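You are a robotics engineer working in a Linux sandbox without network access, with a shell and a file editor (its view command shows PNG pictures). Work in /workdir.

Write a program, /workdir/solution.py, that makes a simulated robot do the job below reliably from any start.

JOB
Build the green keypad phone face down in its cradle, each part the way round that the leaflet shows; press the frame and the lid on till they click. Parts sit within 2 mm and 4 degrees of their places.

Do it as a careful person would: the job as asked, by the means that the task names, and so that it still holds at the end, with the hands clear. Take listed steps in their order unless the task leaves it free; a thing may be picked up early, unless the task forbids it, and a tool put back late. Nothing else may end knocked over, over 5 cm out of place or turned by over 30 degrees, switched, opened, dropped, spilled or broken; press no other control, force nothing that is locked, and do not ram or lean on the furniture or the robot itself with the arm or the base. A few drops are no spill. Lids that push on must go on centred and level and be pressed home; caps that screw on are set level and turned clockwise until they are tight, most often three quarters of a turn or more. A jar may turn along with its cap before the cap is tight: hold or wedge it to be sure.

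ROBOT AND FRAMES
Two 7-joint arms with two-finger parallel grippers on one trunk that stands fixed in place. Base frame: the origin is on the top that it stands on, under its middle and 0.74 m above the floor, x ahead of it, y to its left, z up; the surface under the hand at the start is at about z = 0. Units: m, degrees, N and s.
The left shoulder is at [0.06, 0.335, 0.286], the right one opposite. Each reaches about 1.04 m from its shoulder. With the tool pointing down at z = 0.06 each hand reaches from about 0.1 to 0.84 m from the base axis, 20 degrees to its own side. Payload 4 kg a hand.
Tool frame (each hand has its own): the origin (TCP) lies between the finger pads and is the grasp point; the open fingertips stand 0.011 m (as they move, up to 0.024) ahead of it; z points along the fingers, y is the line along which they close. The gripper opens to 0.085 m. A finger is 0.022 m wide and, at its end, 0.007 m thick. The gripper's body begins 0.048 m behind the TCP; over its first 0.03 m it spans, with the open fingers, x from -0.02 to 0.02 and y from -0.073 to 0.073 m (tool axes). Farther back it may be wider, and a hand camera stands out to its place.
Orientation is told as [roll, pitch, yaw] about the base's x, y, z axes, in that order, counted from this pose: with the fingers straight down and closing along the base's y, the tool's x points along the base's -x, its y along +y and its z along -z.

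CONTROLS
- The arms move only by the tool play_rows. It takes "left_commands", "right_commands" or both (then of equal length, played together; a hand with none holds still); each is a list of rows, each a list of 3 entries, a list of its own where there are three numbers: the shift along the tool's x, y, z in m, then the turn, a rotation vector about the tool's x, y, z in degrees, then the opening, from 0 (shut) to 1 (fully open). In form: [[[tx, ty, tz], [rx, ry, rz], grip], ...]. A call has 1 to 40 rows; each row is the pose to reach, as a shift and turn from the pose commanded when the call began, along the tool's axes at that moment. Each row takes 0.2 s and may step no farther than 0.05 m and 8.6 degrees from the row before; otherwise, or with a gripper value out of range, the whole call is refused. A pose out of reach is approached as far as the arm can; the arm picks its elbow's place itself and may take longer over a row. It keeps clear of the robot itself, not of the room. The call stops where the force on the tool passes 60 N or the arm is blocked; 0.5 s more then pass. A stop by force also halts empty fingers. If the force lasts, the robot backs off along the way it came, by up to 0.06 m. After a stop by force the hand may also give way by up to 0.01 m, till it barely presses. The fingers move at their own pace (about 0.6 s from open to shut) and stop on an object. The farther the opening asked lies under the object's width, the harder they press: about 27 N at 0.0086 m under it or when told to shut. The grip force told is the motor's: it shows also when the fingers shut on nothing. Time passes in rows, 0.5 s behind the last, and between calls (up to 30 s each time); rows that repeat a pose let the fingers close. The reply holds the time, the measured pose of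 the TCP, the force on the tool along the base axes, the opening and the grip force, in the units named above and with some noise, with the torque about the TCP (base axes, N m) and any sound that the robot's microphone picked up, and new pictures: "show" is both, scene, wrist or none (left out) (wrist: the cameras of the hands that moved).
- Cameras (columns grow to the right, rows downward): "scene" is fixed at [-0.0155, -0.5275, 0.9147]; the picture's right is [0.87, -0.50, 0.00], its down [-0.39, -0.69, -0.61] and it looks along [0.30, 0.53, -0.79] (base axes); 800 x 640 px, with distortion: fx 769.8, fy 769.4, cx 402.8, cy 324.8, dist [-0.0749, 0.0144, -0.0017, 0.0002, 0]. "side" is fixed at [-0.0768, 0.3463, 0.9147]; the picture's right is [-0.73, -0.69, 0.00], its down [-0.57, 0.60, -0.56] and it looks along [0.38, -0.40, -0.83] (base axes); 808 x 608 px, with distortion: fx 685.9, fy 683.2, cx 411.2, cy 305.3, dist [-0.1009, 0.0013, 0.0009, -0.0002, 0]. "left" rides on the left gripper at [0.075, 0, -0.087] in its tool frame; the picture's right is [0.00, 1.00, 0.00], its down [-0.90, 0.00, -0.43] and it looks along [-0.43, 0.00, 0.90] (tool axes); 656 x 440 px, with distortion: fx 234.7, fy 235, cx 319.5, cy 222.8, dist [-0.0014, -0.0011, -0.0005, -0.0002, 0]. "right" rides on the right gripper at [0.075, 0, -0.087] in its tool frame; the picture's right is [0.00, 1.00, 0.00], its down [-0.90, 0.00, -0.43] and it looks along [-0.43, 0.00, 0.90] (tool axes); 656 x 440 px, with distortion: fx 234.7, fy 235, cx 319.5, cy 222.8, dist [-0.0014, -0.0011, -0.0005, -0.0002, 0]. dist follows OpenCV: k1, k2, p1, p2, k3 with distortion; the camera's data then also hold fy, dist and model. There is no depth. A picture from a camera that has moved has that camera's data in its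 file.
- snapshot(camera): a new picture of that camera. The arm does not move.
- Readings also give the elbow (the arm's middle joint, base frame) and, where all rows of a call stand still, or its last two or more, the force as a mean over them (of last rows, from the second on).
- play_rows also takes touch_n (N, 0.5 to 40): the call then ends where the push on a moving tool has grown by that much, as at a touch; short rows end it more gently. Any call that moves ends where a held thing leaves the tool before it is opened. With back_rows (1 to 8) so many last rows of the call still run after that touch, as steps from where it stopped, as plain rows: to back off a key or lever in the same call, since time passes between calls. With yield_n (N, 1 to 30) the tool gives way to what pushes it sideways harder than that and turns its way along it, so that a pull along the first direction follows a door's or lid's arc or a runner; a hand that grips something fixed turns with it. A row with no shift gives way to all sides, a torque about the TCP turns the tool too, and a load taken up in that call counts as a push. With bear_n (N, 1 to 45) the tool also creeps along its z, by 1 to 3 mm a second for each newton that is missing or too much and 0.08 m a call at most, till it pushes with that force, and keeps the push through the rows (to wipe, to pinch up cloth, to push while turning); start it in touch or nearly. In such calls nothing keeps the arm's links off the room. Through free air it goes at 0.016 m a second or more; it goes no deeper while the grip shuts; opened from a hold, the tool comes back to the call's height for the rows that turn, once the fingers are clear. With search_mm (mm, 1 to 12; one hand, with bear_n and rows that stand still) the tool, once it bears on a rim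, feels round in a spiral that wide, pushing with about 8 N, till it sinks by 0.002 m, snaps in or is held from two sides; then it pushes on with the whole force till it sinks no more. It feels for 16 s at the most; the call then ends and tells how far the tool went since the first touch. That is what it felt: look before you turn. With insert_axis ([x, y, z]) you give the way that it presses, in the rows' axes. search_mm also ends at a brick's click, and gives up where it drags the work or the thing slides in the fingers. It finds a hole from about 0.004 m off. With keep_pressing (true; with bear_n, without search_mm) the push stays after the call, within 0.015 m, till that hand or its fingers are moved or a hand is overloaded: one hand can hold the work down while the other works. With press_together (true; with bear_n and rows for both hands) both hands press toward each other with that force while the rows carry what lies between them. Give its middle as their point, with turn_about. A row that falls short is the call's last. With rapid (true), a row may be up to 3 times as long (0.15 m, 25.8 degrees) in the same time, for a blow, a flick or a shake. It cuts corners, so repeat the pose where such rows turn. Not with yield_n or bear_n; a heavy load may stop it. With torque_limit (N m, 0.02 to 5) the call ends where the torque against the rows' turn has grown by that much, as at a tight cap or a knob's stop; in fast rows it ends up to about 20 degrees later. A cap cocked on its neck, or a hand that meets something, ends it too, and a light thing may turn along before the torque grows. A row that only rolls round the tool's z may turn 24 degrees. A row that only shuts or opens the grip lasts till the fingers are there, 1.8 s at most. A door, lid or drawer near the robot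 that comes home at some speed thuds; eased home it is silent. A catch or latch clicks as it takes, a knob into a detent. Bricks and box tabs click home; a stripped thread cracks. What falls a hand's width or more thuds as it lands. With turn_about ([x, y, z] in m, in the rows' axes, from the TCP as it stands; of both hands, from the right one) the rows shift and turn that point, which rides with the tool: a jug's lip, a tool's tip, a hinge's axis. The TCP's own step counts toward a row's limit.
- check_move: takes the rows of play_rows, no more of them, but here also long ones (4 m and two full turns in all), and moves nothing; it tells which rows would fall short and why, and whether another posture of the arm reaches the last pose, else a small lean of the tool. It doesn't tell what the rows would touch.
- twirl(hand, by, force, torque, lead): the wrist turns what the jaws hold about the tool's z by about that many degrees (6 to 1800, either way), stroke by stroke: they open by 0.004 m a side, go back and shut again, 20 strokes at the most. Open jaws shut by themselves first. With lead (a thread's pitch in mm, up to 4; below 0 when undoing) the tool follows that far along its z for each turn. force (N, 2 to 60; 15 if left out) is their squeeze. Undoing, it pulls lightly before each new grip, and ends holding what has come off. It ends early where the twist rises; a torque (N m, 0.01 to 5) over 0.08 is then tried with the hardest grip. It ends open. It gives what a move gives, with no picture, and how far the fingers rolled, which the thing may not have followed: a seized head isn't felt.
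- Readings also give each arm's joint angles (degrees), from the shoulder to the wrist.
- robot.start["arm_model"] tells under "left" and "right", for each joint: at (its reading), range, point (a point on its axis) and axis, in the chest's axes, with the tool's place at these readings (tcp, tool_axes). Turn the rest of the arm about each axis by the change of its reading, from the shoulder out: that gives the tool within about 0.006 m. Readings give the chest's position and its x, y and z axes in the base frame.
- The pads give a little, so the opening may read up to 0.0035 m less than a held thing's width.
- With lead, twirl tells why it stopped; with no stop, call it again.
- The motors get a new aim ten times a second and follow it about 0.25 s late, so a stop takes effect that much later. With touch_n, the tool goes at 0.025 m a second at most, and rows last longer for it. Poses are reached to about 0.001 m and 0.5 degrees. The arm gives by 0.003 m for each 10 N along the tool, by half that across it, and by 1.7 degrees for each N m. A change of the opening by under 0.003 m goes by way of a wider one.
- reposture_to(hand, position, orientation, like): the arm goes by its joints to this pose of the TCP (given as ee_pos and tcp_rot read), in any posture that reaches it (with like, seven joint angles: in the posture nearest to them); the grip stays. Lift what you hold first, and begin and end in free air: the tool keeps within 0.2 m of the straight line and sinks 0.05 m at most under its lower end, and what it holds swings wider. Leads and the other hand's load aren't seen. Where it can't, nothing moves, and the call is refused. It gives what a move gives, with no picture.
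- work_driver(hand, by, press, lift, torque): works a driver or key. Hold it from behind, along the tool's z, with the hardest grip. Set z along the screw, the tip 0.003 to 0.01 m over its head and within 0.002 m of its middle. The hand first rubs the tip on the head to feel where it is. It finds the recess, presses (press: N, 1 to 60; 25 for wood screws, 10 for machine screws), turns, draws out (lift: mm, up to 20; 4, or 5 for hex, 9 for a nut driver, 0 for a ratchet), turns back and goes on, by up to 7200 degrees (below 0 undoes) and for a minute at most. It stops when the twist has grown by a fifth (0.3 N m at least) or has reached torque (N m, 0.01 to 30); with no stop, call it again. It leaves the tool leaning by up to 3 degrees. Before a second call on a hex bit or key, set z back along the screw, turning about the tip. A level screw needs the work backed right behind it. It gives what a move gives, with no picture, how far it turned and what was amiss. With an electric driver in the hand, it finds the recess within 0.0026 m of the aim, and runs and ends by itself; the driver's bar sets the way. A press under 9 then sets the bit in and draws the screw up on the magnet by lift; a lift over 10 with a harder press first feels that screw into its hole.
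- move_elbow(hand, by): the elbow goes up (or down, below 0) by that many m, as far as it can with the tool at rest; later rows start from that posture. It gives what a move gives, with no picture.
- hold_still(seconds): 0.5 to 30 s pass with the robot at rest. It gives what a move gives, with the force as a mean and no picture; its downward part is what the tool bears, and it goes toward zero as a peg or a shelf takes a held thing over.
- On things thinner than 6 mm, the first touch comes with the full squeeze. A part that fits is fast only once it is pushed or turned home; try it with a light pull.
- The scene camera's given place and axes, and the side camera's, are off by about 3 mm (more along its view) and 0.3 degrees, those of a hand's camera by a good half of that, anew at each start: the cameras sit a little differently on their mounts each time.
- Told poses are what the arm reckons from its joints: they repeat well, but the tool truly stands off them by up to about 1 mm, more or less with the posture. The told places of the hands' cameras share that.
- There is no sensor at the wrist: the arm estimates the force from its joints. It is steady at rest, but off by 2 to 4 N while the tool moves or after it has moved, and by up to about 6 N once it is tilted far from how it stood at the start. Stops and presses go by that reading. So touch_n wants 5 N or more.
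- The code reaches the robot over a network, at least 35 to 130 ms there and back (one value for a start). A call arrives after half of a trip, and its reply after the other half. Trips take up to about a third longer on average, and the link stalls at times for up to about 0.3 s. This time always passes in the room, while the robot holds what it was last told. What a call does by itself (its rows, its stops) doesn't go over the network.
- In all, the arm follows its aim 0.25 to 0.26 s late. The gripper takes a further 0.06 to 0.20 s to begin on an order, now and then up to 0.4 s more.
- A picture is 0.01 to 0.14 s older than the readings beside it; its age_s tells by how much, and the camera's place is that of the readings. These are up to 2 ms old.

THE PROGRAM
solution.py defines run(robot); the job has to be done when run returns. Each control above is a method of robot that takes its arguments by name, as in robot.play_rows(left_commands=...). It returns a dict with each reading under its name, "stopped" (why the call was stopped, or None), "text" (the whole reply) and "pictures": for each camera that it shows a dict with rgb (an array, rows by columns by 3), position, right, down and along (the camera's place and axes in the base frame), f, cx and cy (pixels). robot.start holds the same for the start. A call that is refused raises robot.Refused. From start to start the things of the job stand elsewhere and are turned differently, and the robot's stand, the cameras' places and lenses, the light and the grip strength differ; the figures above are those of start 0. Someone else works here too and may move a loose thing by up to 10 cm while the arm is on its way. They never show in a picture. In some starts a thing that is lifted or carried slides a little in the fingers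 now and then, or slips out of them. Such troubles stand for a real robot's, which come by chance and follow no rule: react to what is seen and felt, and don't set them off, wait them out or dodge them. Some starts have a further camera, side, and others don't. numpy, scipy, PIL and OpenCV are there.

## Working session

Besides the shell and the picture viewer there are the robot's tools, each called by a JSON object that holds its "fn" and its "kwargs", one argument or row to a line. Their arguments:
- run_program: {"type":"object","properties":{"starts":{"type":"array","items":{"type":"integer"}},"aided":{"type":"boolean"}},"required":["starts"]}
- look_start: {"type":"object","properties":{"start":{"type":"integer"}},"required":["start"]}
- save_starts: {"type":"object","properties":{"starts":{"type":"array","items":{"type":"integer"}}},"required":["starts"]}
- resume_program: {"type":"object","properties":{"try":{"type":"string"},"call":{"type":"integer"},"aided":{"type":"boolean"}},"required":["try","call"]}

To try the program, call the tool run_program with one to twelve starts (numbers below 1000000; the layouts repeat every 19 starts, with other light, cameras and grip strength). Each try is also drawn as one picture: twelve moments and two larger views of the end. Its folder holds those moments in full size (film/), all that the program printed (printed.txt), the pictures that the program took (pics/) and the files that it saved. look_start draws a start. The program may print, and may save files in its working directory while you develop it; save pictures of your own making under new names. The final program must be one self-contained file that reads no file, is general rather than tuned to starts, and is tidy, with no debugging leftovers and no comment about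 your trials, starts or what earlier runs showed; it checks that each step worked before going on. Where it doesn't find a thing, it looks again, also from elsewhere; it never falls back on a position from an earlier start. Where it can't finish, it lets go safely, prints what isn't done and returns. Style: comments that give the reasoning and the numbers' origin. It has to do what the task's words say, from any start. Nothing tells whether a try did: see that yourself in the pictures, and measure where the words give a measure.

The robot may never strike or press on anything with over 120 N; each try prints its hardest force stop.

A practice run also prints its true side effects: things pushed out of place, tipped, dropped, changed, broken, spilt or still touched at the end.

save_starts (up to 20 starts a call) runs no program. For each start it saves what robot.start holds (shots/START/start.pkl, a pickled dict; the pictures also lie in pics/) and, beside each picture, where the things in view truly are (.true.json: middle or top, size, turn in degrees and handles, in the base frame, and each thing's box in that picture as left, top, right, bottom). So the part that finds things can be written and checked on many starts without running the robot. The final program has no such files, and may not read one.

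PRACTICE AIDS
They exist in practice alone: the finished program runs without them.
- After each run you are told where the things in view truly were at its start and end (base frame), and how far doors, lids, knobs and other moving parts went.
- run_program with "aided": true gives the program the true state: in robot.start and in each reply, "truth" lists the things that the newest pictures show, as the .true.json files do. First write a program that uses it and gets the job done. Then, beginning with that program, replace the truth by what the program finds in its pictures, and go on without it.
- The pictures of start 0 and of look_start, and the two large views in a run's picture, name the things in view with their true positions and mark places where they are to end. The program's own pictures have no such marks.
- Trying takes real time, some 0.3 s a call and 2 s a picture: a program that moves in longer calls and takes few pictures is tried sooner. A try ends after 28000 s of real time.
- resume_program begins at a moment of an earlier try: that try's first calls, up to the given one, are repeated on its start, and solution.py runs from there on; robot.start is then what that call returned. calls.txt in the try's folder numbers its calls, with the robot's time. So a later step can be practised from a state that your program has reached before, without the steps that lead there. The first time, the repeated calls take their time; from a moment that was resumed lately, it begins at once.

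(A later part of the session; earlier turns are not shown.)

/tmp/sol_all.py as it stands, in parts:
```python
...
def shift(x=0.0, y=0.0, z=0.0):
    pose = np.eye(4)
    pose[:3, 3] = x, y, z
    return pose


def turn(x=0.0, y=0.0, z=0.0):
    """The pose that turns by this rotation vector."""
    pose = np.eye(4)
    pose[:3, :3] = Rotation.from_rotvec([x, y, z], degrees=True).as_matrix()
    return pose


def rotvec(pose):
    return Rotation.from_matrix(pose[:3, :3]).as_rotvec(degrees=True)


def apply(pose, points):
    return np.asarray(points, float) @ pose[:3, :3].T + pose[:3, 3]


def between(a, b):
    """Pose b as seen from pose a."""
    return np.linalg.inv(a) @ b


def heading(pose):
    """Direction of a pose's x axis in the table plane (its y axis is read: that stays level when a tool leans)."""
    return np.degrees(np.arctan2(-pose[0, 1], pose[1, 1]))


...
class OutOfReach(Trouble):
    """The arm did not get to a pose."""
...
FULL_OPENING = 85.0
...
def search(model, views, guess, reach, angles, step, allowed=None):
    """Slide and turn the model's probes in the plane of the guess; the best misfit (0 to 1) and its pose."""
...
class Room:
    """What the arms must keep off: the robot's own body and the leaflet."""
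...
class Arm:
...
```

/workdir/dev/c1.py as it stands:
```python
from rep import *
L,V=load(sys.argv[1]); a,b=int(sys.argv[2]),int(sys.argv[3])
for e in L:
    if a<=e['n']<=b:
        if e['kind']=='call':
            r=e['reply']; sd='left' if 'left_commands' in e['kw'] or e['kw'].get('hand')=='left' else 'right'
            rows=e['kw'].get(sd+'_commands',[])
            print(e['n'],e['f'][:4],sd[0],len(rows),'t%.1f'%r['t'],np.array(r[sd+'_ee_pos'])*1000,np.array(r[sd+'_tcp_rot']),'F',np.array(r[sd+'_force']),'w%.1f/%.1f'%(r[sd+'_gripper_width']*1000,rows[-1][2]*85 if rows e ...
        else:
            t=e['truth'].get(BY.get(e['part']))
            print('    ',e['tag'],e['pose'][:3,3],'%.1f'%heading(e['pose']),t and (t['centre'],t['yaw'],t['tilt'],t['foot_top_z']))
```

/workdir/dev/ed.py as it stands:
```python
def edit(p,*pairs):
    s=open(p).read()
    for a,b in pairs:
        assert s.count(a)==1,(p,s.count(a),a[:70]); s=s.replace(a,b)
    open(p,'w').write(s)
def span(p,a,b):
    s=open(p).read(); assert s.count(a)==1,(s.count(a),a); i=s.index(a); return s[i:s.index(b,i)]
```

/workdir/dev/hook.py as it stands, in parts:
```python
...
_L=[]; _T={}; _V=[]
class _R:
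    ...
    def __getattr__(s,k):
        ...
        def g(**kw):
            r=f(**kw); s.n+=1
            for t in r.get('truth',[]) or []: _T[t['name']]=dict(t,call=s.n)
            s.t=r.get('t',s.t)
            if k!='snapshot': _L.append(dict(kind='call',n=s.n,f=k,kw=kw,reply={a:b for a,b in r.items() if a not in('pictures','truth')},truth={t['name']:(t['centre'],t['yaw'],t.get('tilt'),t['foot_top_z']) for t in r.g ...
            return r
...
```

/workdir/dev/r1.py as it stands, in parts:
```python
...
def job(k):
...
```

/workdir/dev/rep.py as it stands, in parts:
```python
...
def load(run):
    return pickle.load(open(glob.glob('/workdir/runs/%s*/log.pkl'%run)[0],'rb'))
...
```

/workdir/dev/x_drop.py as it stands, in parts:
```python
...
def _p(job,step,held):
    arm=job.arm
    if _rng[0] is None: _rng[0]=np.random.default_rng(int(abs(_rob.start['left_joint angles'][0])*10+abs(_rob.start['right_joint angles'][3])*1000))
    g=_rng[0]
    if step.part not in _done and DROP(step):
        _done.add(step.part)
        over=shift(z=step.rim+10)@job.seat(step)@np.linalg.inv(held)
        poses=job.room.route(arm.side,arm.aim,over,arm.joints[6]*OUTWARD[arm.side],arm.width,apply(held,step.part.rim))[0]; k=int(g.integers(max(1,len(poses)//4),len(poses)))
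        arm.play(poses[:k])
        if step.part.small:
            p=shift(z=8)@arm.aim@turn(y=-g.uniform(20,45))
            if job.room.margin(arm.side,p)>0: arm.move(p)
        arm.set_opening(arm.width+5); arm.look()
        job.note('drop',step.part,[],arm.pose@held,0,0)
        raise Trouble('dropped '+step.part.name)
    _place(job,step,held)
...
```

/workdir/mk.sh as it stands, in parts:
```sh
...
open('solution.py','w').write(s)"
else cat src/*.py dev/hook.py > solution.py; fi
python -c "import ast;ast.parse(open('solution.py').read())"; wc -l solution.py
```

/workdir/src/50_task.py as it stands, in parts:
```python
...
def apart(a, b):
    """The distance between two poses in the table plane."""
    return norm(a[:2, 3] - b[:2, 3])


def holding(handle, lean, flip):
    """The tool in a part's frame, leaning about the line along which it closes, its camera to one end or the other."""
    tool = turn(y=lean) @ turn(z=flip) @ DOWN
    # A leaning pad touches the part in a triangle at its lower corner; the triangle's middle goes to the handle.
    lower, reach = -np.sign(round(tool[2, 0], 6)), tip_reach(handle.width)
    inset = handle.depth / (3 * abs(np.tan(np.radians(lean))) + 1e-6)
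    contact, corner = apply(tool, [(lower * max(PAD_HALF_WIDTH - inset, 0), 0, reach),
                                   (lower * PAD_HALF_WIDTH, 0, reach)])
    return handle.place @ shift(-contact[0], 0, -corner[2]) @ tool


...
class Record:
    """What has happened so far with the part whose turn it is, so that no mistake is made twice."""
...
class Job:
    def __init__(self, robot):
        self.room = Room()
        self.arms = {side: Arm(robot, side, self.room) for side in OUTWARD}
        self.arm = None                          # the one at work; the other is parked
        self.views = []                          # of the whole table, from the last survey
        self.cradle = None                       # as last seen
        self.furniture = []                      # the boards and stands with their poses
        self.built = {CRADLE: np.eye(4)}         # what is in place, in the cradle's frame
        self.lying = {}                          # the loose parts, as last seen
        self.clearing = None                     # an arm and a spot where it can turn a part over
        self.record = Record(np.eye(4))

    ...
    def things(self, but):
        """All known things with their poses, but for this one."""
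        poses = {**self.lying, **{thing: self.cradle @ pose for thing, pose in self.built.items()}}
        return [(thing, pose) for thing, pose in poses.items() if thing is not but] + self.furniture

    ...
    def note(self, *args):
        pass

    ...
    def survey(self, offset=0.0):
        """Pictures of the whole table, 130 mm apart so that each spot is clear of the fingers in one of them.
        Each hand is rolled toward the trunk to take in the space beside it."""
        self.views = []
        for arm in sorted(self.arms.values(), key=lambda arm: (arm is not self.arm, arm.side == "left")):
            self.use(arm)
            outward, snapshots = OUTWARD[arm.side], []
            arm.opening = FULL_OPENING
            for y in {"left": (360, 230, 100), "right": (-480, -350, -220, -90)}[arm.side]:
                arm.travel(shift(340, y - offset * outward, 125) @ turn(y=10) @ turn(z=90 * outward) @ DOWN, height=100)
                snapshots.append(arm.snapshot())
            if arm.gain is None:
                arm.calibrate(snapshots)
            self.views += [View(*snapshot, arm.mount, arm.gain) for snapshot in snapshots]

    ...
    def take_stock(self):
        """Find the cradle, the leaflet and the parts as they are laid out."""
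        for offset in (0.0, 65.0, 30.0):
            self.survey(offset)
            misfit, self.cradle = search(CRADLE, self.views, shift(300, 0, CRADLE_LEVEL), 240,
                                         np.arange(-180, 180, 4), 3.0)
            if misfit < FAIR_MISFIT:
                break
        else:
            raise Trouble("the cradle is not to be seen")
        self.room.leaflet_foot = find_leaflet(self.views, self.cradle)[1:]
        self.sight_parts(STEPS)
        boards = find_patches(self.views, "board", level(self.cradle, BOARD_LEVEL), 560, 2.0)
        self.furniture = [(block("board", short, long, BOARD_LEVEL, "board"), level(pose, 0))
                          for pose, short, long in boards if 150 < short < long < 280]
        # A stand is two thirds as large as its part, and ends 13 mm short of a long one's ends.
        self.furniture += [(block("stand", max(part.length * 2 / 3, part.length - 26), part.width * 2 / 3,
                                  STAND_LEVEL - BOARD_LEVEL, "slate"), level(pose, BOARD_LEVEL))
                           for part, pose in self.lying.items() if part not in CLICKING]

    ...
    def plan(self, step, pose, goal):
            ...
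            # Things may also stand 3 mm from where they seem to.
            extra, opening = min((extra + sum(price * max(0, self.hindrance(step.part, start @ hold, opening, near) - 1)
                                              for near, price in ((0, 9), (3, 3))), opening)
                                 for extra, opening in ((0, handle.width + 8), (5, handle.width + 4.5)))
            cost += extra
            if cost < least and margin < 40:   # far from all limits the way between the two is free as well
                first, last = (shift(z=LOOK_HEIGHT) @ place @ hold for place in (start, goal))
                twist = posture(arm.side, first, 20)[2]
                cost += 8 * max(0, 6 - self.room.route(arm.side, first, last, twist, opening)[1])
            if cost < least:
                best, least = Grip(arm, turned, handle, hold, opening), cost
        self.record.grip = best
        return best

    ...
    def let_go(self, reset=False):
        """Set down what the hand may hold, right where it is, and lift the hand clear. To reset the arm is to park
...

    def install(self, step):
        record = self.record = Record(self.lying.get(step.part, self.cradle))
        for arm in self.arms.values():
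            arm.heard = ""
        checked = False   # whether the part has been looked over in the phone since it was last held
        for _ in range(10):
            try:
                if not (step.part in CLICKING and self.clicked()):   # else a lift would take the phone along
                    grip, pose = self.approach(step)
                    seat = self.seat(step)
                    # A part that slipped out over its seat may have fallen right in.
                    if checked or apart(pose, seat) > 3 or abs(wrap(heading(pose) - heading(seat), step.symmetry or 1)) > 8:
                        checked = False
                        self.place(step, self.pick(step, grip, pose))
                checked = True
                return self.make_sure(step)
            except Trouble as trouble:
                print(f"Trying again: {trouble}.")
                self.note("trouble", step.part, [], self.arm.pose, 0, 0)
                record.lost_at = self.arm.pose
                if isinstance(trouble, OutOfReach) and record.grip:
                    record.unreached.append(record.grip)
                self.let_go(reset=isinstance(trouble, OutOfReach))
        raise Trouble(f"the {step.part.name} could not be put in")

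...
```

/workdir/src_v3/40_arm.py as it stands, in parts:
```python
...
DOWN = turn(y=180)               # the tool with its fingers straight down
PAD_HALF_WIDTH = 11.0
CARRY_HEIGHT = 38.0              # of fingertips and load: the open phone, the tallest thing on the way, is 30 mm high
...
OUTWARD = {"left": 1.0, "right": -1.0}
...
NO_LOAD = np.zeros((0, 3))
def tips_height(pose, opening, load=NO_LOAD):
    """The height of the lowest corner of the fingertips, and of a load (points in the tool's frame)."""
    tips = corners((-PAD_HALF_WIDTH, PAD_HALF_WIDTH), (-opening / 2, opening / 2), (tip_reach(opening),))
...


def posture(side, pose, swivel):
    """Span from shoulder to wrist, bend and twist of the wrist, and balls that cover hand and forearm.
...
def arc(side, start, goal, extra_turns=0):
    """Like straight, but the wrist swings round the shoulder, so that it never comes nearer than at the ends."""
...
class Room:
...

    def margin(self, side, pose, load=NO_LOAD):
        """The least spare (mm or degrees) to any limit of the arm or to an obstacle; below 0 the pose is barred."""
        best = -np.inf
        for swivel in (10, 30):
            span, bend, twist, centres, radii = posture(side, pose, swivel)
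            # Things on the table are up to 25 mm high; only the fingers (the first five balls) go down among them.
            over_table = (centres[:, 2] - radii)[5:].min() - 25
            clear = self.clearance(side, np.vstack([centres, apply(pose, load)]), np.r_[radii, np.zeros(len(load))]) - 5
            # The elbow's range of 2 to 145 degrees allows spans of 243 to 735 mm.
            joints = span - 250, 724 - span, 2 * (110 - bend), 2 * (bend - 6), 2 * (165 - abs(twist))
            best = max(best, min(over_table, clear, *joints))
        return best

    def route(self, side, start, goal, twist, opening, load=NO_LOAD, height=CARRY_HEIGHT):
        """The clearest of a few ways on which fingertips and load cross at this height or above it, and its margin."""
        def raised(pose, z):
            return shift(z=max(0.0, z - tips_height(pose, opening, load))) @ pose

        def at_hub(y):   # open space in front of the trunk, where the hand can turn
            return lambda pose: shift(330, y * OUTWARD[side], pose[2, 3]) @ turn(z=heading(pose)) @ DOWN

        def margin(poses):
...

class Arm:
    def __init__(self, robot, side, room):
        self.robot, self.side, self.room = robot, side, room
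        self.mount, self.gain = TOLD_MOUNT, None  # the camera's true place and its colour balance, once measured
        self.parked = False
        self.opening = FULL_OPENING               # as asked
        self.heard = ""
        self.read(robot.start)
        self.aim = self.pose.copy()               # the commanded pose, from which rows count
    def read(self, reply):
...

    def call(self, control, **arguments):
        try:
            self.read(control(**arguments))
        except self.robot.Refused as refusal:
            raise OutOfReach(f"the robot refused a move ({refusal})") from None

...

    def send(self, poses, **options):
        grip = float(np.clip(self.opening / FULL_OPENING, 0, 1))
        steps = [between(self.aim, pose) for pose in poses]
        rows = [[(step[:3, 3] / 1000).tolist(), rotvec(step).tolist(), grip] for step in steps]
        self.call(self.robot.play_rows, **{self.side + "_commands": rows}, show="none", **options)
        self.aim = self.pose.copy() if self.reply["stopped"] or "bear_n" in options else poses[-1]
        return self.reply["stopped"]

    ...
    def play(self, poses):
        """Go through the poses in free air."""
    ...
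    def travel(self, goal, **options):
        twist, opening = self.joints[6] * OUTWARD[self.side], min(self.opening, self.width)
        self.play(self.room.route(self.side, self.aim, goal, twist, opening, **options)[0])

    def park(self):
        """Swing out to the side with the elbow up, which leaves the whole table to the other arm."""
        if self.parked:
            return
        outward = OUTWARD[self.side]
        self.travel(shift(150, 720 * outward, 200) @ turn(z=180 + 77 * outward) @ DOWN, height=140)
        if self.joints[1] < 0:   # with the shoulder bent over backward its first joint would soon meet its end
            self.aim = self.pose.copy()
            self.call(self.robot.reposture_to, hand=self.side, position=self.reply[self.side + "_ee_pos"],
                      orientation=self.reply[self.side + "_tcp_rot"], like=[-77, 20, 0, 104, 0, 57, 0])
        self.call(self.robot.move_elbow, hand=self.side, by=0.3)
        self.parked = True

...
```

```bash
cd /workdir/dev && python rep.py 030_start221 camera | tail -14; python c1.py 030_start221 388 396; python rep.py 030_start217 earp; for s in 212 213 214 216 217 219; do python rep.py 030_start$s trouble; done
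```

```text
395 l closed  camera 8.40 0.40 [-1.6 0.1 0.9 0.4 -0.0 0.7] z 14-24 t19
395 l trouble camera 0.00 0.00 [-0.4 0.9 31.1 0.6 -175.4 0.2] z 14-24 t19
403 l measure camera 0.15 0.90 [-0.0 -0.3 -0.1 0.3 0.0 -0.1] z 15-21 t0
407 l last    camera 0.00 0.76 [0.2 -0.5 -0.2 0.3 0.0 -0.2] z 15-21 t0
409 l ground  camera -6.90 0.00 [0.2 -0.5 -0.2 0.3 0.0 -0.2] z 15-21 t0
417 l closed  camera 10.80 23.80 [0.1 -0.4 -0.1 0.3 -0.0 -0.2] z 15-22 t0
419 l held    camera 0.00 0.82 [0.6 -0.2 -0.0 0.2 -0.0 -0.2] z 38-45 t0 in tool [-6.4 0.8 25.5]
421 l held    camera 0.00 0.72 [0.0 0.1 0.2 0.2 -0.1 -0.2] z 36-43 t0 in tool [-6.2 0.4 25.5]
423 l held    camera 0.00 0.66 [0.5 -0.3 -0.2 0.2 -0.1 -0.2] z 28-34 t0 in tool [-6.2 0.1 25.4]
428 l over    camera 0.00 0.00 [-0.1 0.2 0.0 0.2 -0.1 0.3] z 26-33 t0 seat [-0.3 0.0 3.0 0.1 -0.2 -0.2]
429 l down    camera 2.04 -0.00 [0.2 -0.5 0.0 0.2 -0.1 0.3] z 25-31 t0 seat [-0.1 -0.7 2.0 0.1 -0.2 -0.2]
437 l seated  camera 0.00 0.89 [0.1 0.0 1.5 -0.2 -0.3 0.5] z 23-30 t0 seat [0.5 -0.3 0.4 -0.1 0.0 -0.3]
442 l touch   camera -0.78 0.39 [-0.1 0.9 30.5 0.5 -180.0 -0.5] z 23-30 t0
447 l seated  camera 0.00 0.98 [-0.1 0.2 1.0 -0.3 -0.3 0.1] z 23-30 t0 seat [0.3 -0.1 -0.6 -0.2 0.0 -0.5]
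388 play l 1 t562.7 [204.7 -369.8 77.6] [0.4 4.9 83.9] F [0.8 0.3 1.0] w85.1/85.0 0.0  
389 play l 3 t563.9 [204.5 -369.2 49.9] [0.4 4.8 83.9] F [0.3 -1.4 0.2] w19.1/19.0 0.0  
     last [204.4 -369.8 15.0] -6.8 ([0.205, -0.37, 0.018], -96.0, 0, [0.015, 0.021])
391 play l 1 t564.9 [204.1 -369.2 49.9] [-0.1 4.6 83.3] F [1.3 -0.4 1.0] w19.1/19.0 0.1  
392 play l 16 t568.5 [204.7 -368.9 33.0] [0.0 4.5 83.3] F [-0.3 1.9 1.6] w19.1/19.0 0.0 stopped in row 15 (left hand): the force on the tool changed 
     ground [204.4 -369.8 15.0] -6.8 ([0.205, -0.37, 0.018], -96.0, 0, [0.015, 0.021])
393 play l 5 t570.1 [204.5 -369.7 42.7] [0.0 4.5 82.8] F [0.3 1.1 0.1] w19.1/19.0 0.0  
394 play l 2 t571.3 [204.4 -369.7 42.7] [0.0 4.5 82.3] F [-0.2 0.4 0.0] w12.1/12.2 0.0  
395 play l 2 t572.5 [205.0 -370.3 45.1] [-0.1 4.6 82.4] F [0.3 0.2 3.3] w8.4/8.0 0.4  
     closed [204.4 -369.7 14.9] -7.3 ([0.206, -0.37, 0.019], -98.0, 19, [0.014, 0.024])
     trouble [205.0 -370.3 45.1] 82.4 ([0.206, -0.37, 0.019], -98.0, 19, [0.014, 0.024])
396 play l 2 t573.7 [204.7 -369.5 42.9] [-0.3 4.6 82.4] F [2.6 -0.6 2.5] w14.7/14.4 1.4  
== 030_start217
22 l survey  rpiece 0.06 0.00 [-0.4 2.6 0.0 0.0 0.0 9.0] z 15-18 t0
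67 l measure rpiece 0.05 1.00 [-0.6 0.2 0.4 0.0 0.1 -0.5] z 15-18 t0
71 l last    rpiece 0.00 1.00 [0.1 -0.2 0.3 -0.0 -0.1 -0.6] z 15-18 t0
73 l ground  rpiece -7.70 0.00 [0.1 -0.2 0.3 -0.0 -0.1 -0.6] z 15-18 t0
79 l closed  rpiece 9.10 25.80 [-0.3 -0.1 -1.4 -0.0 -0.1 -0.7] z 16-20 t3
81 l held    rpiece 0.00 1.00 [-0.6 -0.0 -0.1 0.1 -0.4 -0.7] z 39-44 t3 in tool [-0.1 -0.0 24.1]
82 l trouble rpiece 0.00 0.00 [-3.7 31.5 55.4 -55.7 170.9 0.4] z 8-11 t0
108 r survey  rpiece 0.00 0.00 [2.7 7.2 14.0 0.0 0.0 -4.0] z 8-11 t0
113 r measure rpiece 0.07 1.00 [-1.5 0.1 0.7 0.0 0.1 -1.0] z 8-11 t0
119 r last    rpiece 0.00 0.00 [31.2 -3.9 0.7 -0.0 -0.1 0.0] z 8-11 t0
119 r trouble rpiece 0.00 0.00 [-38.4 3.3 34.1 -0.3 179.9 0.0] z 8-11 t0
125 r measure rpiece 0.36 1.00 [-1.5 -0.0 0.7 0.1 0.2 -0.1] z 8-11 t0
129 r measure rpiece 0.04 1.00 [-1.4 0.4 1.0 0.0 0.0 0.0] z 8-11 t0
134 r last    rpiece 0.00 1.00 [1.2 -0.4 1.0 -0.0 -0.0 0.2] z 8-11 t0
136 r ground  rpiece -1.10 0.00 [1.2 -0.4 1.0 -0.0 -0.0 0.2] z 8-11 t0
140 r closed  rpiece 9.10 26.10 [-0.3 0.2 -0.1 -0.0 0.1 0.4] z 8-12 t1
142 r held    rpiece 0.00 1.00 [0.8 0.2 0.2 0.3 -0.1 0.8] z 38-41 t1 in tool [7.2 0.0 24.4]
146 r held    rpiece 0.00 1.00 [1.2 0.1 0.6 -0.5 0.1 0.2] z 26-29 t0 in tool [7.4 0.1 23.9]
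148 r held    rpiece 0.00 1.00 [0.7 -0.3 1.3 -0.5 0.3 0.7] z 18-22 t0 in tool [7.5 0.1 23.7]
153 r over    rpiece 0.00 0.00 [0.7 -0.3 1.4 -0.5 0.3 -0.3] z 17-21 t0 seat [0.1 0.5 4.3 -0.3 0.1 0.3]
153 r down    rpiece 4.28 4.34 [0.7 -0.3 1.4 -0.5 0.3 -0.3] z 17-21 t0 seat [0.1 0.5 4.3 -0.3 0.1 0.3]
159 r seated  rpiece 0.00 0.80 [0.5 -0.7 -0.1 0.0 -0.0 -0.5] z 14-17 t0 seat [0.1 0.5 -0.2 -0.0 0.0 0.0]
162 r touch   rpiece -0.22 -0.18 [-0.9 1.1 28.0 0.6 179.9 0.6] z 13-17 t0
167 r seated  rpiece 0.00 0.81 [0.4 -0.4 0.1 -0.0 0.1 -4.2] z 14-17 t0 seat [0.1 0.7 0.1 -0.0 0.0 -3.6]
170 r touch   rpiece -0.36 0.11 [-0.1 -0.1 27.8 -0.6 -180.0 0.3] z 13-17 t0
171 r slid    rpiece 4.10 1.40 [-0.4 0.3 27.9 0.3 -179.9 0.2] z 13-17 t0
179 r seated  rpiece 0.00 1.00 [0.8 -0.4 0.5 -0.2 0.1 -1.0] z 14-17 t0 seat [-0.3 0.1 0.4 -0.0 0.0 2.5]
== 030_start212
38 l trouble  shell 0.00 0.00 [1.7 -1.9 39.9 -179.0 -0.8 1.7] z 12-21 t0
== 030_start213
352 l trouble camera 0.00 0.00 [16.3 -82.9 60.7 -34.1 176.5 -0.4] z 0-6 t180
== 030_start214
44 l trouble  shell 0.00 0.00 [0.1 -0.1 27.4 -179.2 -0.2 0.2] z 12-21 t0
205 r trouble  board 0.00 0.00 [-8.0 -124.4 60.8 -178.7 20.5 -0.8] z 0-16 t12
248 l trouble  board 0.00 0.00 [11.5 -7.0 68.5 -167.9 2.6 0.3] z 0-16 t14
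519 l trouble lid 0.00 0.00 [27.3 -0.5 61.9 -179.4 -0.8 1.4] z 0-9 t0
== 030_start216
133 r trouble isplay 0.00 0.00 [16.3 -22.9 63.5 179.2 0.6 0.2] z 0-18 t20
492 l trouble attery 0.00 0.00 [19.8 16.6 63.3 179.9 -1.3 0.3] z 0-15 t12
== 030_start217
82 l trouble rpiece 0.00 0.00 [-3.7 31.5 55.4 -55.7 170.9 0.4] z 8-11 t0
119 r trouble rpiece 0.00 0.00 [-38.4 3.3 34.1 -0.3 179.9 0.0] z 8-11 t0
461 l trouble peaker 0.00 0.00 [-48.0 -145.7 56.6 -0.3 -179.6 -0.0] z 8-14 t0
== 030_start219
82 l trouble rpiece 0.00 0.00 [117.4 -89.5 51.6 -4.7 179.7 -0.5] z 8-11 t0
```

```bash
cd /workdir && python - <<'E'
import sys; sys.path.insert(0,'dev')
from ed import *
p='src/40_arm.py'
edit(p,
('''    def margin(self, side, pose, load=NO_LOAD):
''','''    def margin(self, side, pose, load=NO_LOAD, twist_limit=165):
'''),
('2 * (165 - abs(twist))','2 * (twist_limit - abs(twist))'),
(span(p,'    def route(self','class Arm:'),'''    def routes(self, side, start, goal, twist, opening, load=NO_LOAD, height=CARRY_HEIGHT):
        """A few ways, each with its margin: first the clear ones, the plainest ahead, then those that are tight.
        Fingertips and load cross at the height asked, or else at one that clears the table."""
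        def raised(pose, z):
            return shift(z=max(0.0, z - tips_height(pose, opening, load))) @ pose

        def at_hub(y):   # open space in front of the trunk, where the hand can turn
            return lambda pose: shift(330, y * OUTWARD[side], pose[2, 3]) @ turn(z=heading(pose)) @ DOWN

        def margin(poses):   # the twist on the way depends on where the elbow is, which the robot knows better
            return min(self.margin(side, pose, load, np.inf) for pose in poses)

        tight, enough = [], min(margin([start, goal]) - 3, 10)
        heights = dict.fromkeys((height, 150.0, CARRY_HEIGHT))
        for z, hubs, uprightly in itertools.product(heights, ([], [at_hub(30)], [at_hub(-170)]), (0, 1)):
            ends = [start, raised(start, z)], [goal, raised(goal, z)]
            for detour, end in itertools.product([upright] * uprightly + hubs, ends):
                end.append(raised(detour(end[-1]), z))
            stops = ends[0] + ends[1][::-1]
            ways = []
            for extra in (0, 1, -1):
                poses = [pose for index, (a, b) in enumerate(zip(stops, stops[1:]), 1) if not np.allclose(a, b)
                         for pose in arc(side, a, b, extra * (index == len(ends[0])))] or [goal]
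                twists = np.unwrap([twist] + [posture(side, pose, 20)[2] for pose in poses], period=360)
                ways.append((abs(twists[-1]), poses))
            # The last joint cannot pass +-175 degrees, so only one sense of turning ends inside its range.
            poses = min(ways, key=lambda way: way[0])[1]
            spare = margin(poses)
            if spare >= enough:
                yield poses, spare
            elif spare > min(enough, 0) - 12:   # the balls are about so much larger than the hand
                tight.append((poses, spare))
        yield from sorted(tight, key=lambda way: -way[1])


'''),
('''    def send(self, poses, **options):
        grip = float(np.clip(self.opening / FULL_OPENING, 0, 1))
        steps = [between(self.aim, pose) for pose in poses]
        rows = [[(step[:3, 3] / 1000).tolist(), rotvec(step).tolist(), grip] for step in steps]
        self.call(self.robot.play_rows, **{self.side + "_commands": rows}, show="none", **options)
''','''    def rows(self, poses):
        grip = float(np.clip(self.opening / FULL_OPENING, 0, 1))
        steps = [between(self.aim, pose) for pose in poses]
        return {self.side + "_commands": [[(step[:3, 3] / 1000).tolist(), rotvec(step).tolist(), grip] for step in steps]}

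    def reaches(self, poses):
        """Whether the robot expects to get through these poses. It checks 40 at the most, but they may be far apart."""
        fewer = poses[::-1][::len(poses) // 40 + 1][::-1]
        return "fall short" not in self.ask(self.robot.check_move, **self.rows(fewer))["text"]

    def send(self, poses, **options):
        self.read(self.ask(self.robot.play_rows, **self.rows(poses), show="none", **options))
'''),
('''    def call(self, control, **arguments):
        try:
            self.read(control(**arguments))
''','''    def ask(self, control, **arguments):
        try:
            return control(**arguments)
'''),
('''        self.play(self.room.route(self.side, self.aim, goal, twist, opening, **options)[0])
''','''        for poses, _ in self.room.routes(self.side, self.aim, goal, twist, opening, **options):
            if self.reaches(poses):
                return self.play(poses)
        raise OutOfReach(f"there is no way for the {self.side} hand to its pose")
'''),
('''            self.call(self.robot.reposture_to, hand=self.side, position=self.reply[self.side + "_ee_pos"],
                      orientation=self.reply[self.side + "_tcp_rot"], like=[-77, 20, 0, 104, 0, 57, 0])
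        self.call(self.robot.move_elbow, hand=self.side, by=0.3)
''','''            self.read(self.ask(self.robot.reposture_to, hand=self.side, position=self.reply[self.side + "_ee_pos"],
                               orientation=self.reply[self.side + "_tcp_rot"], like=[-77, 20, 0, 104, 0, 57, 0]))
        self.read(self.ask(self.robot.move_elbow, hand=self.side, by=0.3))
'''))
p='src/50_task.py'
edit(p,
('''                cost += 8 * max(0, 6 - self.room.route(arm.side, first, last, twist, opening)[1])
''','''                _, spare = next(self.room.routes(arm.side, first, last, twist, opening), (None, -np.inf))
                cost += 8 * max(0, 6 - spare)
'''),
('''    inset = handle.depth / (3 * abs(np.tan(np.radians(lean))) + 1e-6)
''','''    inset = min(handle.depth / (3 * abs(np.tan(np.radians(lean))) + 1e-6), 4)   # the smallest walls end 5 mm off
'''),
('max(PAD_HALF_WIDTH - inset, 0)','(PAD_HALF_WIDTH - inset)'),
('''        self.arm = None                          # the one at work; the other is parked
''','''        self.arm = self.arms["right"]            # the one at work; the other is parked
'''),
('(arm is not self.arm, arm.side == "left")','arm is not self.arm'))
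edit('dev/hook.py',("if k!='snapshot': _L.append","if k=='check_move':\n                if 'short' in r['text']: _L.append(dict(kind='veto',n=s.n,text=r['text'],kw=kw))\n            elif k!='snapshot': _L.append"))
edit('dev/x_drop.py',("job.room.route(arm.side,arm.aim,over,arm.joints[6]*OUTWARD[arm.side],arm.width,apply(held,step.part.rim))[0]","next(job.room.routes(arm.side,arm.aim,over,arm.joints[6]*OUTWARD[arm.side],arm.width,apply(held,step.part.rim)))[0]"))
E
grep -n "route(" dev/*.py | cut -c1-160; cat dev/r1.py dev/mc.py
```

```text
dev/mc.py:27:        sd=g.arm.side; m=j.room.route(sd,g.arm.aim,over,0,85)[1]
dev/mc.py:29:        rt,m2=j.room.route(sd,st0,shift(z=20)@goal@g.hold,posture(sd,st0,20)[2],w,ld)
dev/r1.py:36:        sd=g.arm.side; m=j.room.route(sd,g.arm.aim,over,0,85)[1]
dev/r1.py:38:        rt,m2=j.room.route(sd,st0,shift(z=20)@goal@g.hold,posture(sd,st0,20)[2],w,ld); assert min(tips_height(p,w,ld) for p in rt)>29
from rep import *
import json
class FakeArm(Arm):
    def __init__(s,side,room):
        s.side=side; s.room=room; o=OUTWARD[side]; s.aim=shift(150,720*o,200)@turn(z=180+77*o)@DOWN; s.joints=[0]*7; s.width=s.opening=85
def things(k):
    T={}
    for f in glob.glob('/workdir/shots/%d/pics/*.true.json'%k):
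        for t in json.load(open(f))['things']: T[t['name']]=t
    return T
CR={0:(350,-20),1:(350,80),2:(350,80),4:(300,-70),5:(350,-20),7:(350,30),12:(350,-120),18:(300,-70),16:(300,30),9:(350,-70)}
def job(k):
    T=things(k); j=Job.__new__(Job); j.room=Room(); j.arms={s:FakeArm(s,j.room) for s in OUTWARD}; j.arm=j.arms['left']
    j.record=Record(np.eye(4)); j.built={CRADLE:np.eye(4)}; j.furniture=[]
    lf=T.get('keypad phone leaflet'); 
    c=CR.get(k)
    if c is None:
        x=300 if lf is not None and lf['centre'][0]<0.58 and k not in(12,) else 350
        y=(T['front shell']['centre'][1]+T['earpiece']['centre'][1])*500-30; c=(x,round((y-30)/50)*50+30)
    j.cradle=shift(*c,12)
    if lf: a=np.radians(lf['yaw']+90); j.room.leaflet_foot=(lf['centre'][0]*1000-96/np.cos(a)+np.tan(a)*lf['centre'][1]*1000,-np.tan(a))
    else: j.room.leaflet_foot=(c[0]+160,0)
    j.lying={m:tp(T[n]) for n,m in MODELS.items() if n in T}
    for m in (FRAME,LID):
        if m in j.lying: j.lying[m][2,3]=T[BY[m.name]]['centre'][2]*1000-m.height/2
    return j,T
if __name__=='__main__':
  for k in range(19):
    j,T=job(k); out=[]
    for st in STEPS:
        if st.part not in j.lying: out.append('?'); continue
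        pose=j.lying[st.part]; goal=j.cradle@(shift(z=4.5) if st.base is FRAME else np.eye(4))@st.seat
        g=j.plan(st,pose,goal)
        if g is None: out.append('NONE'); continue
        tool=pose@turn(z=g.turned)@g.hold; over=shift(z=LOOK_HEIGHT)@tool
        sd=g.arm.side; m=j.room.route(sd,g.arm.aim,over,0,85)[1]
        ld=apply(np.linalg.inv(g.hold),st.part.rim); w=g.handle.width; st0=shift(z=38-tips_height(tool,w,ld))@tool
        rt,m2=j.room.route(sd,st0,shift(z=20)@goal@g.hold,posture(sd,st0,20)[2],w,ld); assert min(tips_height(p,w,ld) for p in rt)>29
        lean=np.degrees(np.arccos(min(1,-tool[2,2])))
        out.append('%s%s%s%s'%(g.arm.side[0],'/%d'%lean if lean>1 else '','h%d'%g.handle.cost if g.handle.cost else '','T' if abs(wrap(heading(pose)+g.turned-heading(goal)))>100 and st.symmetry==180 else '')+('(%d,%d)'%(m,m2) if min(m,m2)<8 else '')); del j.lying[st.part]; j.arm=g.arm
    print(k,j.cradle[:2,3],' '.join(out))
from r1 import *
j0,T0=job(3)
def P(t): return shift(t['centre'][0]*1000,t['centre'][1]*1000)@turn(z=t['yaw'])
FR=[SHELL,KEYPAD,DISPLAY,LOGIC_BOARD]; RE=[EARPIECE,LOUDSPEAKER,CAMERA,MOTOR,BATTERY]
rel={m:between(P(T0['front parts board' if m in FR else 'rear parts board']),j0.lying[m]) for m in FR+RE}
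def sample_job(seed):
    g=np.random.default_rng(seed); j,_=job(3)
    cx=g.choice([300,350,350]); cy=g.choice([-120,-70,-20,30,80]); j.cradle=shift(cx,cy,12)
    a=np.radians(g.normal(0,4)); j.room.leaflet_foot=(cx+165+g.normal(0,12)+np.tan(a)*cy,-np.tan(a))
    F=shift(cx-50+g.uniform(-65,55),cy+g.uniform(150,225))@turn(z=-88+g.normal(0,15)); R=shift(cx-22+g.uniform(-65,40),cy-g.uniform(150,230))@turn(z=-93+g.normal(0,13))
    j.lying={m:(F if m in FR else R)@rel[m] for m in rel}
    for m in (FRAME,LID):
        while True:
            p=shift(g.uniform(50,470),cy+g.uniform(-390,30))@turn(z=g.uniform(0,360)); rim=apply(p,m.rim)
            if np.hypot(p[0,3],p[1,3])<140 or np.hypot(rim[:,0]-60,rim[:,1]+335).min()<50 or not j.allowing()(rim+(15,0,0)).all() or j.ground(m,rim,12).max()>0: continue
            break
        j.lying[m]=p
    return j
if __name__=='__main__':
  for seed in range(int(sys.argv[1]),int(sys.argv[2])):
    j=sample_job(seed); out=[]
    for st in STEPS:
        pose=j.lying[st.part]; goal=j.cradle@(shift(z=4.5) if st.base is FRAME else np.eye(4))@st.seat
        g=j.plan(st,pose,goal)
        if g is None: out.append('NONE %s %s %d'%(st.part.name,pose[:2,3],heading(pose))); continue
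        tool=pose@turn(z=g.turned)@g.hold; over=shift(z=LOOK_HEIGHT)@tool
        sd=g.arm.side; m=j.room.route(sd,g.arm.aim,over,0,85)[1]
        ld=apply(np.linalg.inv(g.hold),st.part.rim); w=g.handle.width; st0=shift(z=38-tips_height(tool,w,ld))@tool
        rt,m2=j.room.route(sd,st0,shift(z=20)@goal@g.hold,posture(sd,st0,20)[2],w,ld)
        lean=np.degrees(np.arccos(min(1,-tool[2,2])))
        if min(m,m2)<0 or lean>25: out.append('%s %s %d %s/%d h%d (%d,%d)'%(st.part.name,pose[:2,3],heading(pose),sd[0],lean,g.handle.cost,m,m2))
        del j.lying[st.part]; j.arm=g.arm
    print(seed,j.cradle[:2,3],' | '.join(out),flush=True)
```

```bash
cd /workdir && python - <<'E'
import sys,re; sys.path.insert(0,'dev')
from ed import *
p='src/50_task.py'
edit(p,
('''            self.survey(offset)
            misfit, self.cradle = search(''','''            try:
                self.survey(offset)
            except Trouble as trouble:
                self.recover(trouble)
                continue
            misfit, self.cradle = search('''),
('''                print(f"Trying again: {trouble}.")
                self.note("trouble", step.part, [], self.arm.pose, 0, 0)
                record.lost_at = self.arm.pose
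                if isinstance(trouble, OutOfReach) and record.grip:
                    record.unreached.append(record.grip)
                self.let_go(reset=isinstance(trouble, OutOfReach))
''','''                self.note("trouble", step.part, [], self.arm.pose, 0, 0)
                self.recover(trouble)
'''),
('''    def install(self, step):
        record = self.record = Record(''','''    def recover(self, trouble):
        print(f"Trying again: {trouble}.")
        self.record.lost_at = self.arm.pose
        if isinstance(trouble, OutOfReach) and self.record.grip:
            self.record.unreached.append(self.record.grip)
        self.let_go(reset=isinstance(trouble, OutOfReach))

    def install(self, step):
        self.record = Record('''))
for f in ('dev/r1.py','dev/mc.py'):
    s=open(f).read(); s=s.replace('j.room.route(','route(j.room,')
    if 'r1' in f: s=s.replace('def things(k):','def route(room,*a): return next(room.routes(*a),([shift(z=99)@DOWN],-99))\ndef things(k):')
    open(f,'w').write(s)
E
./mk.sh; cd dev; python r1.py; python - <<'E'
from lib import *
import os
class R: Refused=Exception
for s in sorted(os.listdir('../shots'),key=int):
    d=pickle.load(open('../shots/%s/start.pkl'%s,'rb')); r=R(); r.start=d; room=Room()
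    a=Arm(r,'left',room); b=Arm(r,'right',room)
    p,m=next(room.routes('left',a.aim,shift(150,720,200)@turn(z=257)@DOWN,a.joints[6],85,height=140))
    q,m2=next(room.routes('right',b.aim,shift(340,-480,125)@turn(y=10)@turn(z=-90)@DOWN,-b.joints[6],85,height=100))
    print(s,len(p),'%.0f'%m,'%.0f'%(min(x[1,3] for x in p)-a.aim[1,3]),'|',len(q),'%.0f'%m2,end=' ;; ')
E
```

```text
1691 solution.py
0 [350.0 -20.0] l l l r r r l l l l r
1 [350.0 80.0] l l r rh6(1,25) r r r r r r l
2 [350.0 80.0] l l r r r r l l l l l
3 [350.0 80.0] l l r r r r l l l l l
4 [300.0 -70.0] r l l r r r lh3 l l l l
5 [350.0 -20.0] l l l r r r l l l l lh16
6 [350.0 80.0] l l r rh6 r l l l l l l
7 [350.0 30.0] l l r r r r l l l l r
8 [350.0 30.0] l l l r r r l l l l l
9 [350.0 -70.0] l l l l l l lh3(7,32) l/4h15 l l r
10 [300.0 80.0] l l r r r r/4h24 l l l l l
11 [350.0 80.0] r r r r r r r r r r l
12 [350.0 -120.0] l l/20h15T l r r r/24h16(5,5) r/34 l/4h15 l l r
13 [350.0 30.0] l l r r r r/9 l l l l l
14 [350.0 80.0] r r r r r l l l l l l
15 [350.0 -120.0] l l l l l r/20 r/15 r/9 l l l
16 [300.0 30.0] l l r r r r l l l l r
17 [350.0 80.0] r r r r/10h6 r r l l l l l
18 [300.0 -70.0] l l r r r l l l l l r
0 33 15 23 | 13 81 ;; 1 13 92 32 | 14 57 ;; 2 33 69 18 | 13 61 ;; 3 33 79 17 | 13 72 ;; 4 57 35 -13 | 36 47 ;; 5 60 35 -137 | 13 64 ;; 6 33 64 14 | 14 63 ;; 7 33 67 21 | 13 63 ;; 8 33 72 19 | 13 73 ;; 9 59 35 -28 | 13 66 ;; 10 33 65 14 | 13 66 ;; 11 33 59 18 | 13 51 ;; 12 33 21 24 | 35 62 ;; 13 33 83 18 | 13 53 ;; 14 33 69 19 | 13 39 ;; 15 60 35 2 | 13 77 ;; 16 33 52 23 | 13 53 ;; 17 33 67 18 | 13 42 ;; 18 59 35 -25 | 13 79 ;; 215 13 87 38 | 14 60 ;; 300 33 10 25 | 36 62 ;; 301 33 60 20 | 13 54 ;; 302 33 60 16 | 13 62 ;; 303 59 35 -38 | 13 82 ;; 304 33 44 22 | 13 66 ;; 305 33 84 17 | 13 57 ;; 306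 33 69 18 | 13 60 ;; 307 33 78 18 | 13 50 ;; 308 33 28 24 | 13 70 ;; 309 60 35 -138 | 13 68 ;; 310 33 62 14 | 13 67 ;; 311 33 39 23 | 13 71 ;; 312 33 75 17 | 13 62 ;; 313 59 35 1 | 36 55 ;; 314 33 62 18 | 14 36 ;; 315 33 59 16 | 14 64 ;; 316 33 12 24 | 36 58 ;; 317 33 42 21 | 13 55 ;; 318 33 80 17 | 13 64 ;; 319 33 38 22 | 13 67 ;; 
```

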